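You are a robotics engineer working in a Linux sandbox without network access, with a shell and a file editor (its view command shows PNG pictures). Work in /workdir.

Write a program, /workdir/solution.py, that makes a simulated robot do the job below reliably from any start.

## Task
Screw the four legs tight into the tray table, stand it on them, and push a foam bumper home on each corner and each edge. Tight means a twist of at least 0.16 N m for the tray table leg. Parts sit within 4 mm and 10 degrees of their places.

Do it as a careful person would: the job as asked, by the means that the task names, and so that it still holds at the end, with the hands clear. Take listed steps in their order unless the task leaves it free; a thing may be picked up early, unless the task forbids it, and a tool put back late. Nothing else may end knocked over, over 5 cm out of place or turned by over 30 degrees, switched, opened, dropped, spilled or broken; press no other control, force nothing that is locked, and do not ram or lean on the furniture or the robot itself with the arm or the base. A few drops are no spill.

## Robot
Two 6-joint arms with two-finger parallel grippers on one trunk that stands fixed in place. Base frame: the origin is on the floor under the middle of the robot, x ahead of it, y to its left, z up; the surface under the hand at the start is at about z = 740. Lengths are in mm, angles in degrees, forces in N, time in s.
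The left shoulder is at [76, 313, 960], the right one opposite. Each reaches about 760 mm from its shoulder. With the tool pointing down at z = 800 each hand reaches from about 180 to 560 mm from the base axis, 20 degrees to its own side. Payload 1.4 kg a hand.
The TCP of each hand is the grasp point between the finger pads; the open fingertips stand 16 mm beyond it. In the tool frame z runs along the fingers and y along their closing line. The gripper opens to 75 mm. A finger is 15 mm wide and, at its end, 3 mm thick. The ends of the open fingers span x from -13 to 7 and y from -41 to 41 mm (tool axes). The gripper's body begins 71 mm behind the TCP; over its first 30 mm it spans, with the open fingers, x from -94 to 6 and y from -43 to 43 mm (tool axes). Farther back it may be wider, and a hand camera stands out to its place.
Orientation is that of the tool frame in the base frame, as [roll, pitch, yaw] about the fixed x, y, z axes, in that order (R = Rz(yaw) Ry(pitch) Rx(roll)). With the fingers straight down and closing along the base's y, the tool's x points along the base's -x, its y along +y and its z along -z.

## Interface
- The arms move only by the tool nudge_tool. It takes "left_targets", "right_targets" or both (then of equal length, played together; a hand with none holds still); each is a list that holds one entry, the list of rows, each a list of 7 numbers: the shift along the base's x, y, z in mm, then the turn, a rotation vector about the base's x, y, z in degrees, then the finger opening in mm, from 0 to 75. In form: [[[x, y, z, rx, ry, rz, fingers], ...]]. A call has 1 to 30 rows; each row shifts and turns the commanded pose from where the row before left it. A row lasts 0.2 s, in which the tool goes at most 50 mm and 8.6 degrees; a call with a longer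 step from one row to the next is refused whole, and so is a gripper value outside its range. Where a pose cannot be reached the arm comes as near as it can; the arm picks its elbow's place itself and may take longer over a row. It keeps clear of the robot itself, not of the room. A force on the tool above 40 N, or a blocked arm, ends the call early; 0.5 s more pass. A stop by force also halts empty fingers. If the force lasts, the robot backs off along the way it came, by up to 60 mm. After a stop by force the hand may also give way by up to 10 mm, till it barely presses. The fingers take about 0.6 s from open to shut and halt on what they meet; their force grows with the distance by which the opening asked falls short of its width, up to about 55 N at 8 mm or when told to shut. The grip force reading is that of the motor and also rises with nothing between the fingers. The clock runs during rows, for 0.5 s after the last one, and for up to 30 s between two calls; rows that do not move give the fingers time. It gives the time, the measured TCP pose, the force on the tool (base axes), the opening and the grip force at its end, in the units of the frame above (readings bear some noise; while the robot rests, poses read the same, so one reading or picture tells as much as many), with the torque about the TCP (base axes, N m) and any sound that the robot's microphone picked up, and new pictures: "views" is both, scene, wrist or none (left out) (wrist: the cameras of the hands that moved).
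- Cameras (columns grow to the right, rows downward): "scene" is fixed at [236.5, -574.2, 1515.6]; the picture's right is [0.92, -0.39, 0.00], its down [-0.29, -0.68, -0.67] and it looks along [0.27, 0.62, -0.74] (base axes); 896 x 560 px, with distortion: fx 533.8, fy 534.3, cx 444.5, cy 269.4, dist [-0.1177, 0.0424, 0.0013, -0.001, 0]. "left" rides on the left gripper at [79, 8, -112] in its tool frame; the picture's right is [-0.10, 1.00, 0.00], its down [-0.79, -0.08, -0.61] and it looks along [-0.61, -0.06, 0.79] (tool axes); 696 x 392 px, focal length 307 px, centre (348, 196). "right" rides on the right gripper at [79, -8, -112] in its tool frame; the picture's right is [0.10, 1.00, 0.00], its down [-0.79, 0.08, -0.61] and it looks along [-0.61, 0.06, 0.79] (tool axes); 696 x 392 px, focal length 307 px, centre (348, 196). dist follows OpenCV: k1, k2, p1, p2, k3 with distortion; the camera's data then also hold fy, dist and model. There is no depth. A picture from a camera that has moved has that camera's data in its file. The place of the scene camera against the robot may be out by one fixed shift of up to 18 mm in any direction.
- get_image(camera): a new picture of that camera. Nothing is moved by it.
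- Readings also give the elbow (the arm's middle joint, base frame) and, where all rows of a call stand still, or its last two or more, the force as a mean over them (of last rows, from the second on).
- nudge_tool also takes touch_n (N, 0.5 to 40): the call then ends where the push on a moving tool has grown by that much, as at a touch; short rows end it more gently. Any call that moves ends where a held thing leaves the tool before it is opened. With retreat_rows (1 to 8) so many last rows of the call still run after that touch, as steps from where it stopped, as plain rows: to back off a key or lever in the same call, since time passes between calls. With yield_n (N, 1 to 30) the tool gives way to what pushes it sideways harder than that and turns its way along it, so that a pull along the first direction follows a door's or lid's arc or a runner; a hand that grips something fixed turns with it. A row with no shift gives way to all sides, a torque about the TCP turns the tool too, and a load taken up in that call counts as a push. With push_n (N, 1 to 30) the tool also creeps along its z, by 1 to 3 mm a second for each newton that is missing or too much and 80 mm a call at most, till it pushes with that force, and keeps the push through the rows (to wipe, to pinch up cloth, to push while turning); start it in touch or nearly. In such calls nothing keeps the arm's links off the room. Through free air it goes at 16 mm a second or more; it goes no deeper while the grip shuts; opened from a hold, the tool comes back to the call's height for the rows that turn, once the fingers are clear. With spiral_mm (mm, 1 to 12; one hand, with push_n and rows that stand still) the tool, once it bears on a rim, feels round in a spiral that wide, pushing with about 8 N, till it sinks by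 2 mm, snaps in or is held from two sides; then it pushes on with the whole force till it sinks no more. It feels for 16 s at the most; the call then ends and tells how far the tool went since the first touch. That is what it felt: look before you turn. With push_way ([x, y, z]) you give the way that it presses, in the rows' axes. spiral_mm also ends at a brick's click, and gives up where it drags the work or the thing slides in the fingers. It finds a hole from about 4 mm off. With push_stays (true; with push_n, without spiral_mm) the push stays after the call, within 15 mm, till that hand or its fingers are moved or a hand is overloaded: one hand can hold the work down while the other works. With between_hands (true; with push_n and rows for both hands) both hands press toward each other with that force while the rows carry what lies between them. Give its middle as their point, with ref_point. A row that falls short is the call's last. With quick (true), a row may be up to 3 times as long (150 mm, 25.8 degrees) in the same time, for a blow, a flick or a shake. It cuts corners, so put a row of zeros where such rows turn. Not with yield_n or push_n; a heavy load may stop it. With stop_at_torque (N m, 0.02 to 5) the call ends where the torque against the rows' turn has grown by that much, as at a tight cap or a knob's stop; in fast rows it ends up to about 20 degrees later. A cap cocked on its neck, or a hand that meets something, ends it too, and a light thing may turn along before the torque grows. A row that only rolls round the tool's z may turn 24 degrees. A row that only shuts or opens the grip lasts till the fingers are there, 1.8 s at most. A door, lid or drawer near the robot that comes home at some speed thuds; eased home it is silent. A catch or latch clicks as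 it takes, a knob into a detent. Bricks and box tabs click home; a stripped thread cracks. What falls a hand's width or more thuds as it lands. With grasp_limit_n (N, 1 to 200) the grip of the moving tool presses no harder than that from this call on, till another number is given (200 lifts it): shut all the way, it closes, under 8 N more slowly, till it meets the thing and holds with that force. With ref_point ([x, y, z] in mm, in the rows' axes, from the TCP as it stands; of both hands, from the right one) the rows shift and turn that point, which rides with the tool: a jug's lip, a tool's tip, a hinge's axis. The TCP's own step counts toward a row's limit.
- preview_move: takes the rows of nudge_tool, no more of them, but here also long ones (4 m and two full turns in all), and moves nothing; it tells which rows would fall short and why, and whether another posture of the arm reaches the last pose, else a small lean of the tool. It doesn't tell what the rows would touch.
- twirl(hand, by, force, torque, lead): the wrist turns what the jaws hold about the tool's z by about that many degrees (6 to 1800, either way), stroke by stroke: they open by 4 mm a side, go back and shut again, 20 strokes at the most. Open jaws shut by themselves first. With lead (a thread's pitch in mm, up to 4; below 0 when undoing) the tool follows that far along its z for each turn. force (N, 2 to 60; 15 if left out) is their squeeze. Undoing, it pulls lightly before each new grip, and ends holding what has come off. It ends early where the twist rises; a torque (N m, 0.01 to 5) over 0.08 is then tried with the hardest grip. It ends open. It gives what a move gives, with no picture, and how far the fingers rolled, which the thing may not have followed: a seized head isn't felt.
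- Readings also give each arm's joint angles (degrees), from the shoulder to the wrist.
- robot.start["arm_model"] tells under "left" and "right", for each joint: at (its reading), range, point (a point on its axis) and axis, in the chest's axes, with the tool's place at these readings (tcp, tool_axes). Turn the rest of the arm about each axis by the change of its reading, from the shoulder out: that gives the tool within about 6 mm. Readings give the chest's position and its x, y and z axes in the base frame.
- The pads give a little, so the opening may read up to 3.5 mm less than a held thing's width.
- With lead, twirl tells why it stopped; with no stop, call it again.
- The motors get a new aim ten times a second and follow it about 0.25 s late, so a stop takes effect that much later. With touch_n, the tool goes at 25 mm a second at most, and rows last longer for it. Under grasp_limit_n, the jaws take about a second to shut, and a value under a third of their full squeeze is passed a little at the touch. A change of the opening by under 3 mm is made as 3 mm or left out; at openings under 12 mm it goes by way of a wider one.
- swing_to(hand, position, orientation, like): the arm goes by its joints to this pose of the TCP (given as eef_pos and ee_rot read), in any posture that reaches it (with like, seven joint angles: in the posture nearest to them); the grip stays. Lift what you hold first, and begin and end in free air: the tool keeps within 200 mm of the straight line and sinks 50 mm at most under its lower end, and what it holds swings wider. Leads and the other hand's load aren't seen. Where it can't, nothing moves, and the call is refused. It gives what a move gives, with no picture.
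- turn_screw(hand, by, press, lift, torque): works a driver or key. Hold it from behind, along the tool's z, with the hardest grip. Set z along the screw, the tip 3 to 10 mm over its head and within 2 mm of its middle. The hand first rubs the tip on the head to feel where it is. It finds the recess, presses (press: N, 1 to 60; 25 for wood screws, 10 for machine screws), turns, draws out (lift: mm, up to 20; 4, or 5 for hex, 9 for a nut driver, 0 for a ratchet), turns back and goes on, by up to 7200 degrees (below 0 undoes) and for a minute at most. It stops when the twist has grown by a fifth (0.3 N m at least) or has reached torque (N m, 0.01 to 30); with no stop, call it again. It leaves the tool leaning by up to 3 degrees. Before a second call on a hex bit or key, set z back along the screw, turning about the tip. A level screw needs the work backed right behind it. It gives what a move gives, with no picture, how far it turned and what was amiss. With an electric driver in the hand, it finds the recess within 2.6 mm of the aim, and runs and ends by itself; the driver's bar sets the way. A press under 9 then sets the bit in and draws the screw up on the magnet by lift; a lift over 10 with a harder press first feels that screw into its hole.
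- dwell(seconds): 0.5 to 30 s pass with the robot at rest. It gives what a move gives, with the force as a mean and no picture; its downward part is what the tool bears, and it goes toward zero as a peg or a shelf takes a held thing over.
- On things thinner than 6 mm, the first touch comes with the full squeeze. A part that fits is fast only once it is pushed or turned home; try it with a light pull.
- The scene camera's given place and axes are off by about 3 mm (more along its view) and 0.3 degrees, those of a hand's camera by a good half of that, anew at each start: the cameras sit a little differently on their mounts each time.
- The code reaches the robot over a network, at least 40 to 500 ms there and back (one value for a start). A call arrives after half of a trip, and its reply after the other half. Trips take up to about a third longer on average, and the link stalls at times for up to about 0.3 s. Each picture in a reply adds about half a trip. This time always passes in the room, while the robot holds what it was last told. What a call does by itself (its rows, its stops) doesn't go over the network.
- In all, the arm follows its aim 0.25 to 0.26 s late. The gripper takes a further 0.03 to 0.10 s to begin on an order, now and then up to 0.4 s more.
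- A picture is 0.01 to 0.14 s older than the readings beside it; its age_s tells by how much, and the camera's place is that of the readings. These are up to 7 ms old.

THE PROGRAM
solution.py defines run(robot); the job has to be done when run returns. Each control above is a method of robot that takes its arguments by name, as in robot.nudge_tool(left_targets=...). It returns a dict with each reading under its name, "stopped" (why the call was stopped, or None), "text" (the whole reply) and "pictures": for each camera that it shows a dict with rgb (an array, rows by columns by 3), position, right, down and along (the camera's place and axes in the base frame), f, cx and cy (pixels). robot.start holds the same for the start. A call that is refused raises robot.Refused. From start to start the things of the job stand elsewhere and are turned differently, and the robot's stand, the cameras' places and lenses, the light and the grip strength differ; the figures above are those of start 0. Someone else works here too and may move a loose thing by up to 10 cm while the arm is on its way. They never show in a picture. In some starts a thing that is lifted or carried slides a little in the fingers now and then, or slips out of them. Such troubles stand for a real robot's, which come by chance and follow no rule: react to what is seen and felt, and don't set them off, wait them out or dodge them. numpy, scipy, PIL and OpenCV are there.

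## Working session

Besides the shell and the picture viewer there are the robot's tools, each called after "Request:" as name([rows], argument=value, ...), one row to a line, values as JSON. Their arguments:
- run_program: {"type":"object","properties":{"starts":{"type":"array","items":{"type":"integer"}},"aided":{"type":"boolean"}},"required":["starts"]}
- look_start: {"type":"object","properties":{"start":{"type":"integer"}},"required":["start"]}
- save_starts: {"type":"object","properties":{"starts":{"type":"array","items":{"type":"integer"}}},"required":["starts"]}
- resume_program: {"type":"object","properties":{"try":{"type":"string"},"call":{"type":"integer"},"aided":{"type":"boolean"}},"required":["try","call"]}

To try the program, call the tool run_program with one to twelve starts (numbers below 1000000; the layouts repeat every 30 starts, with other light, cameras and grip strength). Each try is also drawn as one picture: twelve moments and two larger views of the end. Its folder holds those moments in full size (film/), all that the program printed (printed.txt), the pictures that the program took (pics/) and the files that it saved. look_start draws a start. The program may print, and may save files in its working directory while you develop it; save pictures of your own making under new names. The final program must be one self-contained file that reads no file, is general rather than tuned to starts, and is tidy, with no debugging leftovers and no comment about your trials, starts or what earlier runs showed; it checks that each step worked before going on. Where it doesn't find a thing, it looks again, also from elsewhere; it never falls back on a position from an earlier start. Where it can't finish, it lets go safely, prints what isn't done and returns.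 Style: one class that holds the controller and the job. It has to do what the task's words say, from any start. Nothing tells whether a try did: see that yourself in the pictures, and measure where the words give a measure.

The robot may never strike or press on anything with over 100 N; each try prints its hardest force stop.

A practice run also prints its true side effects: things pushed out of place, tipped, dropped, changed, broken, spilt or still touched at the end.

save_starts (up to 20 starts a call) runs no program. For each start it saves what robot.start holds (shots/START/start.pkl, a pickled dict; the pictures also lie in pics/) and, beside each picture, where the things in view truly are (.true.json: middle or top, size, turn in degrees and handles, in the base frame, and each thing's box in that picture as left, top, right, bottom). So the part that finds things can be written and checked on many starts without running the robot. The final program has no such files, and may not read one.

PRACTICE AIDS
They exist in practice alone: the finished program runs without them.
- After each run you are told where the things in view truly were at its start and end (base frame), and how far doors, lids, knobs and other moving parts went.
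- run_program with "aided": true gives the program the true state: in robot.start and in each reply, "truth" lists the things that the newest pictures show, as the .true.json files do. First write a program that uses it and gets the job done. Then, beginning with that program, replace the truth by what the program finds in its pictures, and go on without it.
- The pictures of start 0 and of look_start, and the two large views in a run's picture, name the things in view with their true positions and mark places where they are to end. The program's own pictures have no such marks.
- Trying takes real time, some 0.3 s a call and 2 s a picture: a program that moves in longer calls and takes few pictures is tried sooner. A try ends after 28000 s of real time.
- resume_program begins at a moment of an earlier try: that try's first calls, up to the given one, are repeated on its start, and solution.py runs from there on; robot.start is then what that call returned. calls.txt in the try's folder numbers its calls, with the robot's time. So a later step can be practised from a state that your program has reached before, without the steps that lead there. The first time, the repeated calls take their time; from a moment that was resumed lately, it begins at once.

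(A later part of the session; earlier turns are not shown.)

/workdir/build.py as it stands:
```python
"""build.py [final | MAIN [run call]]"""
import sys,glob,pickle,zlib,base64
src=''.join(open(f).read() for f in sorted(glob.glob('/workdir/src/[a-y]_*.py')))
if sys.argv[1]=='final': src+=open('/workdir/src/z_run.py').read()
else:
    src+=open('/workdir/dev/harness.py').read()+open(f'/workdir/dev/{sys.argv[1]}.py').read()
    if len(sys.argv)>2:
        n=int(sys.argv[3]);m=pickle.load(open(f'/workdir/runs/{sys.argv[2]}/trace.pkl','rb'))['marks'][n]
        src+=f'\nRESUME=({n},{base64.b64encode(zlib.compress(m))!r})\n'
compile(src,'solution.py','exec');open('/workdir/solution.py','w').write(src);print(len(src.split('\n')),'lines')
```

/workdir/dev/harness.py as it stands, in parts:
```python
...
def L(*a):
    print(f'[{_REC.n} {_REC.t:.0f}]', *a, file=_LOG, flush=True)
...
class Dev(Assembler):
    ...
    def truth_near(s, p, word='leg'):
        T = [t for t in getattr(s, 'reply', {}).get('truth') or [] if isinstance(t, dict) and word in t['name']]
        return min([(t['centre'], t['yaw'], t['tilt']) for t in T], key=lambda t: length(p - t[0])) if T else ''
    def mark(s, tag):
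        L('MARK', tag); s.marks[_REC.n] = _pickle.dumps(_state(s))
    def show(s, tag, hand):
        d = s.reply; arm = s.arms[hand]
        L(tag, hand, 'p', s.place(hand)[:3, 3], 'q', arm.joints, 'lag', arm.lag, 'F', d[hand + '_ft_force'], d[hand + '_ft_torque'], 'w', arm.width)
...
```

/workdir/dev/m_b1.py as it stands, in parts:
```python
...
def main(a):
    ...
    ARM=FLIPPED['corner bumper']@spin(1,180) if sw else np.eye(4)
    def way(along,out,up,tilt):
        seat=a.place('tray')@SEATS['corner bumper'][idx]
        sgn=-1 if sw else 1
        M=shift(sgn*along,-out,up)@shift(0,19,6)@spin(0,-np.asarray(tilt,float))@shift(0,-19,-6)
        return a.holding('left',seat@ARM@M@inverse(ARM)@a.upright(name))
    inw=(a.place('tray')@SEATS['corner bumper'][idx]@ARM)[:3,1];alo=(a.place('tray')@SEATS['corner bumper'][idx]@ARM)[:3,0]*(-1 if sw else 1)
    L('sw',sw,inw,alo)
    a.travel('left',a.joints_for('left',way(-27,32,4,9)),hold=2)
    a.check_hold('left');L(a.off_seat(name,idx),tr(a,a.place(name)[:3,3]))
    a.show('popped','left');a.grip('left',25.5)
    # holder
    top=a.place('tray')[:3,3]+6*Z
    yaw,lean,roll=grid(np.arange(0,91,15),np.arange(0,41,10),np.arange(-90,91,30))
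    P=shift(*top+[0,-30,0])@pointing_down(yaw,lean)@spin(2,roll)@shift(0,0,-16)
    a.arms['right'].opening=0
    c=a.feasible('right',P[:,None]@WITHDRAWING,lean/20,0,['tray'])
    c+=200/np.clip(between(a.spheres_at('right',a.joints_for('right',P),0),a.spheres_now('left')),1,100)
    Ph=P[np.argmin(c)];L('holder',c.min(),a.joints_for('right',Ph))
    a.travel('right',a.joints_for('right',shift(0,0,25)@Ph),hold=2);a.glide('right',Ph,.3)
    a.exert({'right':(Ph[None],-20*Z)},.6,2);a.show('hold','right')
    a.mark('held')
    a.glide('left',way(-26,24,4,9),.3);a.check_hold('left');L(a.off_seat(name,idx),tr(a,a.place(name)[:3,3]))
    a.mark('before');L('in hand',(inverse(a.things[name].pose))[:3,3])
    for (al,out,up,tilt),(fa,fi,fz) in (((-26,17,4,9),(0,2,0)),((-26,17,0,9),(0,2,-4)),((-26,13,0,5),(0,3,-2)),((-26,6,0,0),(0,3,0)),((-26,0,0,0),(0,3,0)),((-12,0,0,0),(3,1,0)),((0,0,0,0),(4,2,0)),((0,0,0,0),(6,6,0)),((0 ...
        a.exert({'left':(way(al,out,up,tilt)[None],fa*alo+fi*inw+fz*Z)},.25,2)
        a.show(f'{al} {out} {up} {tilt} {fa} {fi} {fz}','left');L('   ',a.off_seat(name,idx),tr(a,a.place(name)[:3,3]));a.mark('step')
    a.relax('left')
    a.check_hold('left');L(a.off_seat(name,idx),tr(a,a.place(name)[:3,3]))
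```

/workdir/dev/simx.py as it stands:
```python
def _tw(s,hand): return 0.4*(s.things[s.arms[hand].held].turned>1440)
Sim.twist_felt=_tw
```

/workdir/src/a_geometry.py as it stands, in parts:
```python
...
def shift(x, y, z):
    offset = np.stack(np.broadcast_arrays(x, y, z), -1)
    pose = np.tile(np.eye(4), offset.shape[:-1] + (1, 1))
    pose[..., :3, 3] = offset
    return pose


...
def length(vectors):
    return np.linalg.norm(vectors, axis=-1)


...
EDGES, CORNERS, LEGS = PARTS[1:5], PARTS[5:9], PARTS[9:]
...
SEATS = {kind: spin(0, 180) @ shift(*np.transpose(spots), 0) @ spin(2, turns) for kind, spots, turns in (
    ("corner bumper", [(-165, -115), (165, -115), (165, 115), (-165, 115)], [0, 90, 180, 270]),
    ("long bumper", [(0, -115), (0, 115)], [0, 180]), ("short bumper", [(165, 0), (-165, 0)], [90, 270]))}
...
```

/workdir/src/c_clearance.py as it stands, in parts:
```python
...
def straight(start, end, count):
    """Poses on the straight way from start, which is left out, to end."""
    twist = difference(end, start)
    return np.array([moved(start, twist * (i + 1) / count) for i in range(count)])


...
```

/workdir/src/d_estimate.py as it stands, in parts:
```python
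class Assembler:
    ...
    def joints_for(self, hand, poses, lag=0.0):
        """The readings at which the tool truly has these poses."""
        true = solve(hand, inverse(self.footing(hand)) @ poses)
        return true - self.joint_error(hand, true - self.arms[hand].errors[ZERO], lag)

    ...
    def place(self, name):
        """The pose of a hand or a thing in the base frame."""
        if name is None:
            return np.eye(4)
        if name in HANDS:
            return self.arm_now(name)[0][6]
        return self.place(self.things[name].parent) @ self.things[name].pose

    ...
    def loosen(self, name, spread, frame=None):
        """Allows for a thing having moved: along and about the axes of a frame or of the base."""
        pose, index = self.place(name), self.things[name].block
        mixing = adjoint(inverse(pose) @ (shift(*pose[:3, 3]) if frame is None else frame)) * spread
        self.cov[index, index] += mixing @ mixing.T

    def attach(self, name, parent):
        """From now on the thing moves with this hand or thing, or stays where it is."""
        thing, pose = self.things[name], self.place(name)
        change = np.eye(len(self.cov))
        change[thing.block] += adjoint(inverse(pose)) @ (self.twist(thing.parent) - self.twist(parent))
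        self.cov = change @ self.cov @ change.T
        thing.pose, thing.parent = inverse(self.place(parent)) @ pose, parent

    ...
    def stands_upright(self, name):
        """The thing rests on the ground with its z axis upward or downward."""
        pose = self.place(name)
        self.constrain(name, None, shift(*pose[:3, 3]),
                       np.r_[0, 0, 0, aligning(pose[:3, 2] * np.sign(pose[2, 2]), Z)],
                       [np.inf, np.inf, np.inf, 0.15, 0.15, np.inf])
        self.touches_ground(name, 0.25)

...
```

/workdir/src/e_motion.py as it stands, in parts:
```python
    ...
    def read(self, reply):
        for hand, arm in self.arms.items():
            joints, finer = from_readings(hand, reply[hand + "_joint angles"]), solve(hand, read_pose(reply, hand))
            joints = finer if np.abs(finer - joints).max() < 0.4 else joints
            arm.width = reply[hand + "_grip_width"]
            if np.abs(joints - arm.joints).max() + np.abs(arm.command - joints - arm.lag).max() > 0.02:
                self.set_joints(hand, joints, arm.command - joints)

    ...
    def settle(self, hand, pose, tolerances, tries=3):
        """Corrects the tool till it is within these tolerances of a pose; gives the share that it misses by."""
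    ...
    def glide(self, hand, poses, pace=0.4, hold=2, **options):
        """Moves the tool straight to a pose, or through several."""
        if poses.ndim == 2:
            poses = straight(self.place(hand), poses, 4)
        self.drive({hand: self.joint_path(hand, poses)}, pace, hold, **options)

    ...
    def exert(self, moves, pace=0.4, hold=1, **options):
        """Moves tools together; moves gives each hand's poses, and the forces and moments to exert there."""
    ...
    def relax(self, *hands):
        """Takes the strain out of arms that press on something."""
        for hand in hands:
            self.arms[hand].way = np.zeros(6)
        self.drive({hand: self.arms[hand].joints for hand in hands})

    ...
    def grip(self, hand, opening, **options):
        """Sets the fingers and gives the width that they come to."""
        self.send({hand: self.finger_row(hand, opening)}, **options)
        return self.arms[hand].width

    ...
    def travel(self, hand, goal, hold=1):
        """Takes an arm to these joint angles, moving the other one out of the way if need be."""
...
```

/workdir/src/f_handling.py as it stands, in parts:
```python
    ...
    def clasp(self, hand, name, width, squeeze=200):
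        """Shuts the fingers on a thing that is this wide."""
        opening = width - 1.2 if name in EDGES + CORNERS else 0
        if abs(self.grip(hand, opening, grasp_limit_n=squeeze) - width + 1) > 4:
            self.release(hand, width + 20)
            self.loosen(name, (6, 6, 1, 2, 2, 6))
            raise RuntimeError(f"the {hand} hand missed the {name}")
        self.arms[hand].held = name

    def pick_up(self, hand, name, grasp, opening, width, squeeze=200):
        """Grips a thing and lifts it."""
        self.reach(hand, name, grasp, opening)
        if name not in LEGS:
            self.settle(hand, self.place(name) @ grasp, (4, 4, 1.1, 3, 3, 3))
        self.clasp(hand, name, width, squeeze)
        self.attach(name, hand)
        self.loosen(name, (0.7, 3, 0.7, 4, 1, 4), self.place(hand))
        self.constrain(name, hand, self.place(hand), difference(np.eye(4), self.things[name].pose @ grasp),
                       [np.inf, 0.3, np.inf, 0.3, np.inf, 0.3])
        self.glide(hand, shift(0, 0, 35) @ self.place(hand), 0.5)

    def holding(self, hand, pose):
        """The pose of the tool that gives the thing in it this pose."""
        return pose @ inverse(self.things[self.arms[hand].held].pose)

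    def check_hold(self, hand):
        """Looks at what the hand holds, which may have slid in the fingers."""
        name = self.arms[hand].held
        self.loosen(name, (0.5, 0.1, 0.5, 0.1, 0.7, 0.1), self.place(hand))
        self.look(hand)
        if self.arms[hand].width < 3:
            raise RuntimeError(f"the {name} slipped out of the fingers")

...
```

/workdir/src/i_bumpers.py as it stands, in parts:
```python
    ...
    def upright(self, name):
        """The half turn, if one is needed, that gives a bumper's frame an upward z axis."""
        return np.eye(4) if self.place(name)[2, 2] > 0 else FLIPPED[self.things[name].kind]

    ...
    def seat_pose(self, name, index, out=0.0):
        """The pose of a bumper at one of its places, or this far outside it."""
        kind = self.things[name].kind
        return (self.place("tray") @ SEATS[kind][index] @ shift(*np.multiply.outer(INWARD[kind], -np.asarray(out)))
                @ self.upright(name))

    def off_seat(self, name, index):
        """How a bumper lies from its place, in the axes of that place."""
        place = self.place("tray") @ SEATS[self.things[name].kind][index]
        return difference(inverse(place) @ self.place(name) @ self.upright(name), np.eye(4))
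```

Request:
resume_program(try="025_start22", call=247, aided=true)

```text
start 22: the program ran to its end; ended at 833 s after 11 calls; force stops 0; side effects: tray bumper1 is still touched; picture: runs/030_start22/film.png
truly, at the start (base frame, mm): tray table top middle [360.0, 10.0, 760.0], turned -90.0 degrees; tray table leg middle [498.0, 287.0, 761.0], turned 95.0 degrees; tray table leg middle [468.0, 377.0, 761.0], turned -96.0 degrees; tray table leg middle [446.0, 215.0, 811.0], turned 16.0 degrees; tray table leg middle [507.0, 191.0, 762.0], turned -177.0 degrees; corner bumper middle [321.0, 244.0, 762.0], turned 45.0 degrees; corner bumper middle [321.0, 344.0, 762.0], turned 45.0 degrees; corner bumper middle [231.0, 244.0, 762.0], turned 45.0 degrees; corner bumper middle [231.0, 344.0, 762.0], turned 45.0 degrees; long edge bumper middle [360.0, -211.0, 762.0], turned 0.0 degrees; short edge bumper middle [280.0, -336.0, 762.0], turned 0.0 degrees; long edge bumper middle [360.0, -273.0, 762.0], turned 0.0 degrees; short edge bumper middle [440.0, -336.0, 762.0], turned 0.0 degrees; work board middle [360.0, 10.0, 743.0], turned -90.0 degrees; tray table leaflet middle [710.0, 101.0, 873.0], turned -87.0 degrees
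truly, at the end (base frame, mm): tray table top middle [391.0, -13.0, 876.0], turned -90.0 degrees; tray table leg middle [458.0, 104.0, 811.0], turned -72.0 degrees; tray table leg middle [324.0, 103.0, 811.0], turned 106.0 degrees; corner bumper middle [317.0, 243.0, 762.0], turned 46.0 degrees; corner bumper middle [321.0, 344.0, 762.0], turned 45.0 degrees; corner bumper middle [231.0, 244.0, 762.0], turned 45.0 degrees; corner bumper middle [231.0, 344.0, 762.0], turned 45.0 degrees; long edge bumper middle [360.0, -211.0, 762.0], turned 0.0 degrees; short edge bumper middle [280.0, -336.0, 762.0], turned 0.0 degrees; long edge bumper middle [360.0, -273.0, 762.0], turned 0.0 degrees; work board middle [360.0, 10.0, 743.0], turned -90.0 degrees; tray table leaflet middle [710.0, 101.0, 873.0], turned -87.0 degrees
try: return getattr(Assembler, name)(s, *a, **k)
                ~~~~~~~~~~~~~~~~~~~~~~~~^^^^^^^^^^^^
  File "solution.py", line 1557, in pick_up
    self.glide(hand, shift(0, 0, 35) @ self.place(hand), 0.5)
    ~~~~~~~~~~^^^^^^^^^^^^^^^^^^^^^^^^^^^^^^^^^^^^^^^^^^^^^^^
  File "solution.py", line 1206, in glide
    self.drive({hand: self.joint_path(hand, poses)}, pace, hold, **options)
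    ~~~~~~~~~~^^^^^^^^^^^^^^^^^^^^^^^^^^^^^^^^^^^^^^^^^^^^^^^^^^^^^^^^^^^^^
  File "solution.py", line 1177, in drive
    raise RuntimeError(f"a move was stopped: {stopped}")
RuntimeError: a move was stopped: stopped in row 1 (left hand): the held thing left the tool; the commanded pose is now the measured one

calls 258 time 832.6 cpu 2 wall 19
```

```bash
cd /workdir; tail -n +10 runs/030_start22/log.txt | grep -v MARK | cut -c1-200
```

```text
[253 825]   look left innov 1.8 0.31 
[255 829]   settle left 0.66 calls 1
[256 830]   grip left 28.8 -> 29.2 1.9
[257 832] STOPPED stopped in row 1 (left hand): the held thing left the tool; the commanded pose is now the measured one
[258 833] FAILED pick_up a move was stopped: stopped in row 1 (left hand): the held thing left the tool; the commanded pose is now the measured one
[258 833] Traceback (most recent call last):
  File "solution.py", line 2142, in run
    try: main(a)
         ~~~~^^^
  File "solution.py", line 2159, in main
    a.pick_up('left',name,p.grasp,48,30,200)
    ~~~~~~~~~^^^^^^^^^^^^^^^^^^^^^^^^^^^^^^^
  File "solution.py", line 2126, in method
    try: return getattr(Assembler, name)(s, *a, **k)
                ~~~~~~~~~~~~~~~~~~~~~~~~^^^^^^^^^^^^
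  File "solution.py", line 1557, in pick_up
    self.glide(hand, shift(0, 0, 35) @ self.place(hand), 0.5)
    ~~~~~~~~~~^^^^^^^^^^^^^^^^^^^^^^^^^^^^^^^^^^^^^^^^^^^^^^^
  File "solution.py", line 1206, in glide
    self.drive({hand: self.joint_path(hand, poses)}, pace, hold, **options)
    ~~~~~~~~~~^^^^^^^^^^^^^^^^^^^^^^^^^^^^^^^^^^^^^^^^^^^^^^^^^^^^^^^^^^^^^
  File "solution.py", line 1177, in drive
    raise RuntimeError(f"a move was stopped: {stopped}")
RuntimeError: a move was stopped: stopped in row 1 (left hand): the held thing left the tool; the commanded pose is now the measured one
```

```bash
cd /workdir; python3 - <<'E'
p='src/f_handling.py';s=open(p).read()
s=s.replace("opening = width - 1.2 if name","opening = width - 4 if name")
s=s.replace('''        if name not in LEGS:
            self.settle(hand, self.place(name) @ grasp, (4, 4, 1.1, 3, 3, 3))
''','')
s=s.replace("- width + 1) > 4:","- width + 1) > 5:")
open(p,'w').write(s)
s=open('dev/m_b1.py').read()
s=s.replace("    a.pick_up('left',name,p.grasp,48,30,200)\n","""    a.pick_up('left',name,shift(0,0,-14)@p.grasp,48,30,200)
    a.check_hold('left')
    T=shift(0,0,22.5)@a.seat_pose(name,idx,-30)
    a.travel('left',a.joints_for('left',a.holding('left',shift(0,0,60)@T)),hold=2);a.show('above','left')
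    for h in (40,25,12): a.glide('left',a.holding('left',shift(0,0,h)@T),.5);a.show(f'above {h}','left')
    a.check_hold('left')
    a.glide('left',a.holding('left',shift(0,0,-1.5)@T),.3);a.show('down','left')
    a.attach(name,None);a.loosen(name,(1,1,2,2,2,1));a.stands_upright(name)
    a.arms['left'].held=None
    a.glide('left',a.place(name)@p.grasp,.3,fingers=(38,None));L(a.settle('left',a.place(name)@p.grasp,(3,3,1,3,3,3)))
    a.clasp('left',name,30);a.attach(name,'left');a.loosen(name,(.7,2,.7,2,1,2),a.place('left'))
    a.glide('left',shift(0,0,8)@a.place('left'),.3)
""")
s=s.replace("a.travel('left',a.joints_for('left',way(-27,32,4,9)),hold=2)","a.glide('left',np.concatenate([straight(a.place('left'),way(-24,26,24,9),4),way(-24,26,np.array([14,4]),9)]),.4)")
s=s.replace("a.grip('left',25.5)","pass").replace("a.glide('left',way(-26,24,4,9),.3);","").replace("(-26,","(-24,")
open('dev/m_b1.py','w').write(s)
E
python3 dev/sim.py m_b1 025_start22:247 | cut -c1-150; python3 build.py m_b1 025_start22 247
```

```text
== 025_start22:247 calls 38 pics 9 t 72 cpu 1
2202 lines
```

Request:
resume_program(try="025_start22", call=247, aided=true)

```text
start 22: the program ran to its end; ended at 831 s after 10 calls; force stops 0; side effects: tray bumper1 is still touched; picture: runs/031_start22/film.png
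truly, at the start (base frame, mm): tray table top middle [360.0, 10.0, 760.0], turned -90.0 degrees; tray table leg middle [498.0, 287.0, 761.0], turned 95.0 degrees; tray table leg middle [468.0, 377.0, 761.0], turned -96.0 degrees; tray table leg middle [446.0, 215.0, 811.0], turned 16.0 degrees; tray table leg middle [507.0, 191.0, 762.0], turned -177.0 degrees; corner bumper middle [321.0, 244.0, 762.0], turned 45.0 degrees; corner bumper middle [321.0, 344.0, 762.0], turned 45.0 degrees; corner bumper middle [231.0, 244.0, 762.0], turned 45.0 degrees; corner bumper middle [231.0, 344.0, 762.0], turned 45.0 degrees; long edge bumper middle [360.0, -211.0, 762.0], turned 0.0 degrees; short edge bumper middle [280.0, -336.0, 762.0], turned 0.0 degrees; long edge bumper middle [360.0, -273.0, 762.0], turned 0.0 degrees; short edge bumper middle [440.0, -336.0, 762.0], turned 0.0 degrees; work board middle [360.0, 10.0, 743.0], turned -90.0 degrees; tray table leaflet middle [710.0, 101.0, 873.0], turned -87.0 degrees
truly, at the end (base frame, mm): tray table top middle [391.0, -13.0, 876.0], turned -90.0 degrees; tray table leg middle [458.0, 104.0, 811.0], turned -72.0 degrees; tray table leg middle [324.0, 103.0, 811.0], turned 106.0 degrees; corner bumper middle [321.0, 243.0, 762.0], turned 46.0 degrees; corner bumper middle [321.0, 344.0, 762.0], turned 45.0 degrees; corner bumper middle [231.0, 244.0, 762.0], turned 45.0 degrees; corner bumper middle [231.0, 344.0, 762.0], turned 45.0 degrees; long edge bumper middle [360.0, -211.0, 762.0], turned 0.0 degrees; short edge bumper middle [280.0, -336.0, 762.0], turned 0.0 degrees; long edge bumper middle [360.0, -273.0, 762.0], turned 0.0 degrees; work board middle [360.0, 10.0, 743.0], turned -90.0 degrees;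 tray table leaflet middle [710.0, 101.0, 873.0], turned -87.0 degrees
try: return getattr(Assembler, name)(s, *a, **k)
                ~~~~~~~~~~~~~~~~~~~~~~~~^^^^^^^^^^^^
  File "solution.py", line 1555, in pick_up
    self.glide(hand, shift(0, 0, 35) @ self.place(hand), 0.5)
    ~~~~~~~~~~^^^^^^^^^^^^^^^^^^^^^^^^^^^^^^^^^^^^^^^^^^^^^^^
  File "solution.py", line 1206, in glide
    self.drive({hand: self.joint_path(hand, poses)}, pace, hold, **options)
    ~~~~~~~~~~^^^^^^^^^^^^^^^^^^^^^^^^^^^^^^^^^^^^^^^^^^^^^^^^^^^^^^^^^^^^^
  File "solution.py", line 1177, in drive
    raise RuntimeError(f"a move was stopped: {stopped}")
RuntimeError: a move was stopped: stopped in row 1 (left hand): the held thing left the tool; the commanded pose is now the measured one

calls 257 time 830.9 cpu 2 wall 18
```

```bash
cd /workdir; tail -n +10 runs/031_start22/log.txt | grep -v MARK | cut -c1-200
```

```text
[253 825]   look left innov 2.0 0.5 
[255 829]   grip left 26 -> 26.6 4.3
[256 830] STOPPED stopped in row 1 (left hand): the held thing left the tool; the commanded pose is now the measured one
[257 831] FAILED pick_up a move was stopped: stopped in row 1 (left hand): the held thing left the tool; the commanded pose is now the measured one
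[257 831] Traceback (most recent call last):
  File "solution.py", line 2140, in run
    try: main(a)
         ~~~~^^^
  File "solution.py", line 2157, in main
    a.pick_up('left',name,shift(0,0,-14)@p.grasp,48,30,200)
    ~~~~~~~~~^^^^^^^^^^^^^^^^^^^^^^^^^^^^^^^^^^^^^^^^^^^^^^
  File "solution.py", line 2124, in method
    try: return getattr(Assembler, name)(s, *a, **k)
                ~~~~~~~~~~~~~~~~~~~~~~~~^^^^^^^^^^^^
  File "solution.py", line 1555, in pick_up
    self.glide(hand, shift(0, 0, 35) @ self.place(hand), 0.5)
    ~~~~~~~~~~^^^^^^^^^^^^^^^^^^^^^^^^^^^^^^^^^^^^^^^^^^^^^^^
  File "solution.py", line 1206, in glide
    self.drive({hand: self.joint_path(hand, poses)}, pace, hold, **options)
    ~~~~~~~~~~^^^^^^^^^^^^^^^^^^^^^^^^^^^^^^^^^^^^^^^^^^^^^^^^^^^^^^^^^^^^^
  File "solution.py", line 1177, in drive
    raise RuntimeError(f"a move was stopped: {stopped}")
RuntimeError: a move was stopped: stopped in row 1 (left hand): the held thing left the tool; the commanded pose is now the measured one
```

```bash
cd /workdir; python3 - <<'E'
p='src/f_handling.py';s=open(p).read()
s=s.replace('''        opening = width - 4 if name in EDGES + CORNERS else 0
        if abs(self.grip(hand, opening, grasp_limit_n=squeeze) - width + 1) > 5:
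''','''        give = 16 if name in EDGES + CORNERS else 5
        if not -give < self.grip(hand, 0, grasp_limit_n=squeeze) - width < 3:
''')
open(p,'w').write(s)
s=open('dev/m_b1.py').read()
s=s.replace("p.grasp,48,30,200)\n    a.check_hold('left')","p.grasp,48,30,10)").replace("a.clasp('left',name,30)","a.clasp('left',name,30,20)")
open('dev/m_b1.py','w').write(s)
E
python3 dev/sim.py m_b1 025_start22:247 | cut -c1-150; python3 build.py m_b1 025_start22 247
```

```text
== 025_start22:247 calls 37 pics 8 t 70 cpu 1
2201 lines
```

Request:
resume_program(try="025_start22", call=247, aided=true)

```text
start 22: the program ran to its end; ended at 900 s after 38 calls; force stops 0; side effects: tray top is still touched; tray bumper1 is still touched; picture: runs/032_start22/film.png
truly, at the start (base frame, mm): tray table top middle [360.0, 10.0, 760.0], turned -90.0 degrees; tray table leg middle [498.0, 287.0, 761.0], turned 95.0 degrees; tray table leg middle [468.0, 377.0, 761.0], turned -96.0 degrees; tray table leg middle [446.0, 215.0, 811.0], turned 16.0 degrees; tray table leg middle [507.0, 191.0, 762.0], turned -177.0 degrees; corner bumper middle [321.0, 244.0, 762.0], turned 45.0 degrees; corner bumper middle [321.0, 344.0, 762.0], turned 45.0 degrees; corner bumper middle [231.0, 244.0, 762.0], turned 45.0 degrees; corner bumper middle [231.0, 344.0, 762.0], turned 45.0 degrees; long edge bumper middle [360.0, -211.0, 762.0], turned 0.0 degrees; short edge bumper middle [280.0, -336.0, 762.0], turned 0.0 degrees; long edge bumper middle [360.0, -273.0, 762.0], turned 0.0 degrees; short edge bumper middle [440.0, -336.0, 762.0], turned 0.0 degrees; work board middle [360.0, 10.0, 743.0], turned -90.0 degrees; tray table leaflet middle [710.0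, 101.0, 873.0], turned -87.0 degrees
truly, at the end (base frame, mm): tray table top middle [392.0, -14.0, 876.0], turned -90.0 degrees; tray table leg middle [459.0, 103.0, 811.0], turned -73.0 degrees; tray table leg middle [325.0, 103.0, 811.0], turned 106.0 degrees; tray table leg middle [325.0, -131.0, 811.0], turned -53.0 degrees; corner bumper middle [272.0, 154.0, 885.0], turned -131.0 degrees; corner bumper middle [321.0, 343.0, 762.0], turned 45.0 degrees; corner bumper middle [231.0, 243.0, 762.0], turned 45.0 degrees; corner bumper middle [231.0, 343.0, 762.0], turned 45.0 degrees; long edge bumper middle [360.0, -211.0, 762.0], turned 0.0 degrees; short edge bumper middle [280.0, -336.0, 762.0], turned 0.0 degrees; long edge bumper middle [360.0, -273.0, 762.0], turned 0.0 degrees; work board middle [360.0, 10.0, 743.0], turned -90.0 degrees; tray table leaflet middle [710.0, 101.0, 873.0], turned -87.0 degrees
raceback (most recent call last):
  File "solution.py", line 2140, in run
    try: main(a)
         ~~~~^^^
  File "solution.py", line 2195, in main
    a.exert({'left':(way(al,out,up,tilt)[None],fa*alo+fi*inw+fz*Z)},.25,2)
    ~~~~~~~^^^^^^^^^^^^^^^^^^^^^^^^^^^^^^^^^^^^^^^^^^^^^^^^^^^^^^^^^^^^^^^
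  File "solution.py", line 1223, in exert
    self.drive(paths, pace, hold, loads, **options)
    ~~~~~~~~~~^^^^^^^^^^^^^^^^^^^^^^^^^^^^^^^^^^^^^
  File "solution.py", line 1177, in drive
    raise RuntimeError(f"a move was stopped: {stopped}")
RuntimeError: a move was stopped: stopped in row 7 (left hand): the arm was blocked (hand on something outside); the commanded pose is now the measured one

calls 285 time 900.3 cpu 3 wall 104
```

```bash
cd /workdir; tail -n +10 runs/032_start22/log.txt | grep -v MARK | cut -c1-200
```

```text
[253 825]   look left innov 1.9 0.44 
[255 830]   grip left 0 -> 26.6 16.2
[259 846] above left p [292.9  90.2 973.9] q [-54.4  24.9  77.7  83.4  -6.9  35.1] lag [-0.2 -0.3 -0.7 -0.4 -1.  -0.3] F [1.3, -1.1, 0.8] [0.0, 0.03, -0.01] w 21.6
[260 848] above 40 left p [295.7  89.7 955.7] q [-54.1  24.9  82.   78.4  -7.6  35.3] lag [ 0.4  1.9 -0.5 -0.3 -1.1  0.9] F [-1.0, 0.7, 1.2] [0.02, 0.01, 0.05] w 21.6
[261 850] above 25 left p [296.7  91.3 940.1] q [-53.8  25.3  85.1  75.1  -7.6  35.9] lag [ 0.7  2.1 -0.6 -0.3 -1.2  0.7] F [-0.9, -0.7, 1.5] [-0.02, 0.02, 0.02] w 21.6
[262 852] above 12 left p [298.4  92.6 927.1] q [-53.5  25.8  87.4  72.3  -7.8  35.6] lag [ 0.7  2.2 -0.7 -0.2 -1.1 -0.4] F [-0.3, 0.7, 1.6] [0.0, 0.02, -0.01] w 21.6
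[263 853]   look left innov 1.6 0.35 co1:551/0.59/0.54 co1(array([-0.2, -0. , -2.5]), -135.0, 89)
[264 855] down left p [296.7  92.  912.6] q [-53.5  26.5  89.7  69.9  -7.2  35.6] lag [ 0.8  2.1 -0.7 -0.3  0.2  1. ] F [-0.8, 0.8, -0.4] [0.01, -0.01, 0.01] w 21.6
[266 859]   settle left 0.6 calls 1
[266 859] 0.6046540493532575
[267 861]   grip left 0 -> 25.9 11.1
[268 863] picked left p [296.6  96.  937.5] q [-53.9  25.2  85.9  75.3  -8.3  34.9] lag [-0.2 -0.6 -2.3  1.   0.2 -0.3] F [-0.8, -0.6, -1.3] [-0.02, -0.04, -0.03] w 18.7
[269 864]   look left innov 0.7 0.07 co1:662/0.52/0.51 co1(array([ 6.1, -0.1,  0.6]), -133.0, 91)
[269 864] {'co1': (array([ 6.1, -0.1,  0.6]), -133.0, 91)}
[269 864] sw False [ 1.  0. -0.] [ 0. -1.  0.]
[271 869]   look left innov 0.7 0.26 co1:682/1.00/1.00 co1(array([0.4, 0.8, 0.2]), -135.0, 88)
[271 869] [-22.8 -34.6   7.   -5.6   1.3  -0.4] (([253.0, 160.0, 890.0], -135.0, 88), ([391.0, -13.0, 876.0], -90.0, 180))
[271 869] popped left p [246.2 138.7 915.3] q [-52.8  16.3 104.1  70.4  -0.4  39.1] lag [ 0.1  1.6 -0.5 -0.4 -0.  -0.2] F [0.6, 0.7, 0.8] [0.02, 0.03, 0.0] w 27.7
[271 869] holder 3.512376330547137 [34.4 37.3 70.8 64.8 -7.2  7.9]
[274 878] hold right p [389.7 -38.9 906.2] q [34.3 37.6 71.3 64.3 -6.7  7.5] lag [-0.4  7.2  3.9 -2.1  3.5 -0.9] F [0.8, 1.4, 21.7] [-0.1, 0.11, 0.01] w 0.0
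[275 879]   look left innov 0.2 0.08 co1:690/0.98/0.94 co1(array([-0.2,  1.1, -0.3]), -135.0, 88)
[275 879] [-23.2 -35.2   6.5  -5.2   1.5  -0.4] (([253.0, 160.0, 890.0], -135.0, 88), ([391.0, -13.0, 876.0], -90.0, 180))
[275 879] in hand [41.   6.  25.4]
[276 881] -24 17 4 9 0 2 0 left p [265.2 140.3 917.4] q [-47.9  19.5  99.3  73.2   2.   45. ] lag [ 1.1  1.7 -2.1 -1.2 -1.5  1.1] F [-3.9, 0.7, -1.1] [0.0, 0.04, 0.01] w 27.7
[276 881]     [-23.5 -17.3   8.4  -9.1  -0.2  -0.5] (([270.0, 159.0, 891.0], -135.0, 86), ([391.0, -13.0, 876.0], -90.0, 180))
[277 883] -24 17 0 9 0 2 -4 left p [266.5 139.4 910.6] q [-48.   20.  100.3  71.4   1.7  44.7] lag [ 0.4  2.2 -0.3 -3.7 -1.9  0.2] F [-1.9, -1.3, 5.8] [-0.04, 0.01, -0.05] w 27.7
[277 883]     [-22.7 -15.8   1.4  -8.7  -0.2  -0.4] (([271.0, 159.0, 885.0], -135.0, 87), ([391.0, -13.0, 876.0], -90.0, 180))
[278 886] -24 13 0 5 0 3 -2 left p [265.4 140.  910.9] q [-48.8  18.  102.   69.6   0.4  43.1] lag [ 0.1 -0.7 -0.4 -4.4 -4.3  0. ] F [-0.6, -2.1, 2.4] [0.0, 0.18, -0.04] w 27.7
[278 886]     [-23.  -16.3   1.2  -6.4  -0.6   0. ] (([271.0, 159.0, 884.0], -134.0, 89), ([391.0, -13.0, 876.0], -90.0, 180))
[279 888] -24 6 0 0 0 3 0 left p [263.7 140.6 910.2] q [-50.2  15.8 104.6  66.9  -2.1  40.6] lag [ 0.4 -0.8 -1.  -4.2 -5.7  0.5] F [-1.7, -2.3, -0.9] [-0.03, 0.19, -0.05] w 27.7
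[279 888]     [-23.6 -16.6   0.   -2.7  -0.4   0.4] (([271.0, 159.0, 884.0], -134.0, 91), ([391.0, -13.0, 876.0], -90.0, 180))
[280 889] -24 0 0 0 0 3 0 left p [264.4 141.7 909.8] q [-49.9  16.6 104.1  67.5  -2.1  41.3] lag [ 1.8  1.8 -3.2 -3.4 -5.9  1.9] F [-8.4, 0.6, -0.9] [-0.02, 0.14, -0.07] w 27.7
[280 889]     [-25.  -15.9  -0.   -3.3  -0.    0. ] (([271.0, 160.0, 884.0], -135.0, 91), ([391.0, -13.0, 876.0], -90.0, 180))
[281 892] -12 0 0 0 3 1 0 left p [265.5 135.2 909.9] q [-50.9  18.9 101.4  68.9  -1.8  39.5] lag [-0.4  1.4 -3.4 -5.6 -1.1  0.5] F [-3.9, 5.1, -2.5] [0.03, 0.11, 0.03] w 27.7
[281 892]     [-18.8 -15.8   1.   -3.6   1.1   1.2] (([271.0, 155.0, 885.0], -133.0, 89), ([391.0, -14.0, 876.0], -90.0, 180))
[282 894] 0 0 0 0 4 2 0 left p [266.4 134.  910.6] q [-51.5  21.1  99.2  70.7  -2.7  38.4] lag [-1.1  1.2 -4.2 -8.7 -0.2  0.7] F [-4.8, 10.9, -2.6] [0.01, 0.06, 0.03] w 27.7
[282 894]     [-18.5 -15.3   3.5  -3.8   3.5   1.6] (([271.0, 155.0, 885.0], -133.0, 88), ([391.0, -14.0, 876.0], -90.0, 180))
[283 896] 0 0 0 0 6 6 0 left p [267.7 136.  911.5] q [-51.3  20.9  99.   70.7  -3.5  38.7] lag [ -0.9  -1.5  -5.  -15.9  -2.8   2.8] F [-7.1, 9.7, -4.3] [0.16, 0.26, 0.12] w 27.7
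[283 896]     [-20.8 -13.8   4.8  -3.6   4.1   1.4] (([271.0, 154.0, 885.0], -133.0, 88), ([392.0, -14.0, 876.0], -90.0, 180))
[284 899] STOPPED stopped in row 7 (left hand): the arm was blocked (hand on something outside); the commanded pose is now the measured one
[285 900] Traceback (most recent call last):
  File "solution.py", line 2140, in run
    try: main(a)
         ~~~~^^^
  File "solution.py", line 2195, in main
    a.exert({'left':(way(al,out,up,tilt)[None],fa*alo+fi*inw+fz*Z)},.25,2)
    ~~~~~~~^^^^^^^^^^^^^^^^^^^^^^^^^^^^^^^^^^^^^^^^^^^^^^^^^^^^^^^^^^^^^^^
  File "solution.py", line 1223, in exert
    self.drive(paths, pace, hold, loads, **options)
    ~~~~~~~~~~^^^^^^^^^^^^^^^^^^^^^^^^^^^^^^^^^^^^^
  File "solution.py", line 1177, in drive
    raise RuntimeError(f"a move was stopped: {stopped}")
RuntimeError: a move was stopped: stopped in row 7 (left hand): the arm was blocked (hand on something outside); the commanded pose is now the measured one
```

```bash
cd /workdir; cat > dev/m_b2.py <<'E'
def tr(a,p):
    T=[t for t in a.reply.get('truth') or [] if 'bumper' in t['name']];t=min(T,key=lambda t:length(p-t['centre'])) if T else {}
    return [t.get(k) for k in ('centre','yaw','tilt','foot_top_z')],a.truth_near(p,'top')
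def main(a):
    name=a.arms['left'].held
    idx=int(np.argmin([length(a.seat_pose(name,i)[:2,3]-[270,160]) for i in range(4)]))
    seat=a.place('tray')@SEATS['corner bumper'][idx];alo,inw=seat[:3,0],seat[:3,1]
    for (al,out,up),(fa,fi,fz) in (((-16,16,0),(3,3,-3)),((-14,14,0),(5,5,-3)),((-14,14,0),(7,7,-3)),((-14,14,0),(9,9,-3)),((-14,14,0),(11,11,-3))):
        P=a.holding('left',seat@shift(al,-out,up)@a.upright(name));F=fa*alo+fi*inw+fz*Z
        M=np.cross((seat@shift(al+19,19-out,0))[:3,3]-P[:3,3],F)/1000
        try: a.exert({'left':(P[None],F,M)},.3,3)
        except RuntimeError as e: L(e)
        a.show(f'{al} {out} {up} {fa} {fi} {fz}','left');L('   ',a.off_seat(name,idx),tr(a,a.place(name)[:3,3]));a.mark('step')
        if fa in (3,7): a.check_hold('left');L('   ',a.off_seat(name,idx))
    a.relax('left')
    a.check_hold('left');L(a.off_seat(name,idx),tr(a,a.place(name)[:3,3]))
E
python3 dev/sim.py m_b2 032_start22:279 | cut -c1-150; python3 build.py m_b2 032_start22 279
```

```text
== 032_start22:279 calls 9 pics 3 t 16 cpu 0
2164 lines
```

Request:
resume_program(try="032_start22", call=279, aided=true)

```text
start 22: the program ran to its end; ended at 914 s after 12 calls; force stops 0; side effects: none; picture: runs/033_start22/film.png
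truly, at the start (base frame, mm): tray table top middle [360.0, 10.0, 760.0], turned -90.0 degrees; tray table leg middle [498.0, 287.0, 761.0], turned 95.0 degrees; tray table leg middle [468.0, 377.0, 761.0], turned -96.0 degrees; tray table leg middle [446.0, 215.0, 811.0], turned 16.0 degrees; tray table leg middle [507.0, 191.0, 762.0], turned -177.0 degrees; corner bumper middle [321.0, 244.0, 762.0], turned 45.0 degrees; corner bumper middle [321.0, 344.0, 762.0], turned 45.0 degrees; corner bumper middle [231.0, 244.0, 762.0], turned 45.0 degrees; corner bumper middle [231.0, 344.0, 762.0], turned 45.0 degrees; long edge bumper middle [360.0, -211.0, 762.0], turned 0.0 degrees; short edge bumper middle [280.0, -336.0, 762.0], turned 0.0 degrees; long edge bumper middle [360.0, -273.0, 762.0], turned 0.0 degrees; short edge bumper middle [440.0, -336.0, 762.0], turned 0.0 degrees; work board middle [360.0, 10.0, 743.0], turned -90.0 degrees; tray table leaflet middle [710.0, 101.0, 873.0], turned -87.0 degrees
truly, at the end (base frame, mm): tray table top middle [420.0, -48.0, 876.0], turned -95.0 degrees; tray table leg middle [498.0, 62.0, 811.0], turned -78.0 degrees; tray table leg middle [364.0, 74.0, 811.0], turned 101.0 degrees; tray table leg middle [343.0, -159.0, 811.0], turned -58.0 degrees; corner bumper middle [330.0, 113.0, 884.0], turned -138.0 degrees; corner bumper middle [322.0, 343.0, 762.0], turned 45.0 degrees; corner bumper middle [232.0, 243.0, 762.0], turned 45.0 degrees; corner bumper middle [232.0, 343.0, 762.0], turned 45.0 degrees; long edge bumper middle [360.0, -211.0, 762.0], turned 0.0 degrees; short edge bumper middle [280.0, -336.0, 762.0], turned 0.0 degrees; long edge bumper middle [360.0, -273.0, 762.0], turned 0.0 degrees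; work board middle [360.0, 10.0, 743.0], turned -90.0 degrees; tray table leaflet middle [710.0, 101.0, 873.0], turned -87.0 degrees
Traceback (most recent call last):
  File "solution.py", line 2140, in run
    try: main(a)
         ~~~~^^^
  File "solution.py", line 2161, in main
    a.check_hold('left');L(a.off_seat(name,idx),tr(a,a.place(name)[:3,3]))
    ~~~~~~~~~~~~^^^^^^^^
  File "solution.py", line 1567, in check_hold
    raise RuntimeError(f"the {name} slipped out of the fingers")
RuntimeError: the corner bumper 1 slipped out of the fingers

calls 291 time 913.6 cpu 1 wall 45
```

```bash
cd /workdir; cat runs/033_start22/log.txt | grep -v MARK | cut -c1-200
```

```text
[280 890] -16 16 0 3 3 -3 left p [264.4 135.6 909.2] q [-52.3  16.4 104.4  65.7  -3.6  38.9] lag [-0.5  1.7 -2.8 -8.3  0.2  0.5] F [-4.2, 6.2, 1.7] [0.11, 0.04, 0.04] w 27.7
[280 890]     [-19.  -14.6  -0.7  -0.4   0.3  -0.2] ([[271.0, 154.0, 884.0], -135.0, 92, [865.0, 902.0]], ([391.0, -14.0, 876.0], -90.0, 180))
[281 891]   look left innov 1.9 0.7 co1:680/1.00/1.00 co1(array([ 0.7,  1.7, -0.2]), -135.0, 92)
[281 891]     [-17.7 -16.4  -0.7  -0.9   0.   -0.5]
[282 894] -14 14 0 5 5 -3 left p [263.5 135.3 909.6] q [-52.   16.9 103.8  66.1  -4.   38.9] lag [  0.1   1.6  -3.6 -13.3  -1.6   1.3] F [-9.2, 8.1, 2.3] [0.16, 0.14, 0.01] w 27.7
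[282 894]     [-19.  -15.8   0.4  -1.1   0.8  -0.4] ([[271.0, 154.0, 884.0], -135.0, 91, [866.0, 902.0]], ([391.0, -14.0, 876.0], -90.0, 180))
[283 897] STOPPED stopped in row 8 (left hand): the arm was blocked (hand on something outside); the commanded pose is now the measured one
[284 898] a move was stopped: stopped in row 8 (left hand): the arm was blocked (hand on something outside); the commanded pose is now the measured one
[284 898] -14 14 0 7 7 -3 left p [261.6 132.6 909.3] q [-52.2  16.9 103.7  67.   -3.1  38.8] lag [ 0.1  0.  -0.  -0.2 -0.1  0.1] F [-1.5, -0.1, -1.9] [-0.01, 0.05, -0.01] w 27.7
[284 898]     [-16.1 -18.   -0.2  -1.6   0.3  -0.4] ([[272.0, 153.0, 884.0], -135.0, 91, [866.0, 902.0]], ([392.0, -14.0, 876.0], -90.0, 180))
[285 899]   look left innov 1.5 0.44 co1:680/1.00/1.00 co1(array([-0.5,  1.2,  0.3]), -135.0, 91)
[285 899]     [-16.2 -16.5  -0.   -1.1   0.5  -0.3]
[286 905] STOPPED stopped in row 19 (left hand): the arm was blocked; the commanded pose is now the measured one
[287 906] a move was stopped: stopped in row 19 (left hand): the arm was blocked; the commanded pose is now the measured one
[287 906] -14 14 0 9 9 -3 left p [294.3 106.4 911.6] q [-52.1  16.7 101.1  60.3  -5.6  40.1] lag [ 0.1 -0.  -0.1 -0.2 -0.   0.1] F [-0.5, -0.5, -2.1] [-0.04, 0.1, -0.01] w 26.6
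[287 906]     [13.  19.  -2.2  6.3 -5.3 -1.9] ([[305.0, 127.0, 884.0], -135.0, 90, [867.0, 901.0]], ([406.0, -29.0, 876.0], -93.0, 180))
[288 910] STOPPED stopped in row 17 (left hand): the held thing left the tool; the commanded pose is now the measured one
[289 911] a move was stopped: stopped in row 17 (left hand): the held thing left the tool; the commanded pose is now the measured one
[289 911] -14 14 0 11 11 -3 left p [346.4  44.4 920.3] q [-52.2  15.1 100.4  41.7  -6.1  42.8] lag [-0.1  0.   0.  -0.1  0.1  0.1] F [-1.1, 1.2, -0.4] [0.03, -0.01, 0.03] w 0.0
[289 911]     [ 85.   79.4  -2.3  19.1 -20.8  -4.5] ([[330.0, 113.0, 884.0], -138.0, 90, [868.0, 900.0]], ([420.0, -48.0, 876.0], -95.0, 180))
[291 914]   look left innov 0.5 0.13 try:540/0.06/0.03! co1:658/0.00/0.02 co1(array([ 36.4, -57.3,   7.3]), -138.0, 90)
[291 914] Traceback (most recent call last):
  File "solution.py", line 2140, in run
    try: main(a)
         ~~~~^^^
  File "solution.py", line 2161, in main
    a.check_hold('left');L(a.off_seat(name,idx),tr(a,a.place(name)[:3,3]))
    ~~~~~~~~~~~~^^^^^^^^
  File "solution.py", line 1567, in check_hold
    raise RuntimeError(f"the {name} slipped out of the fingers")
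RuntimeError: the corner bumper 1 slipped out of the fingers
```

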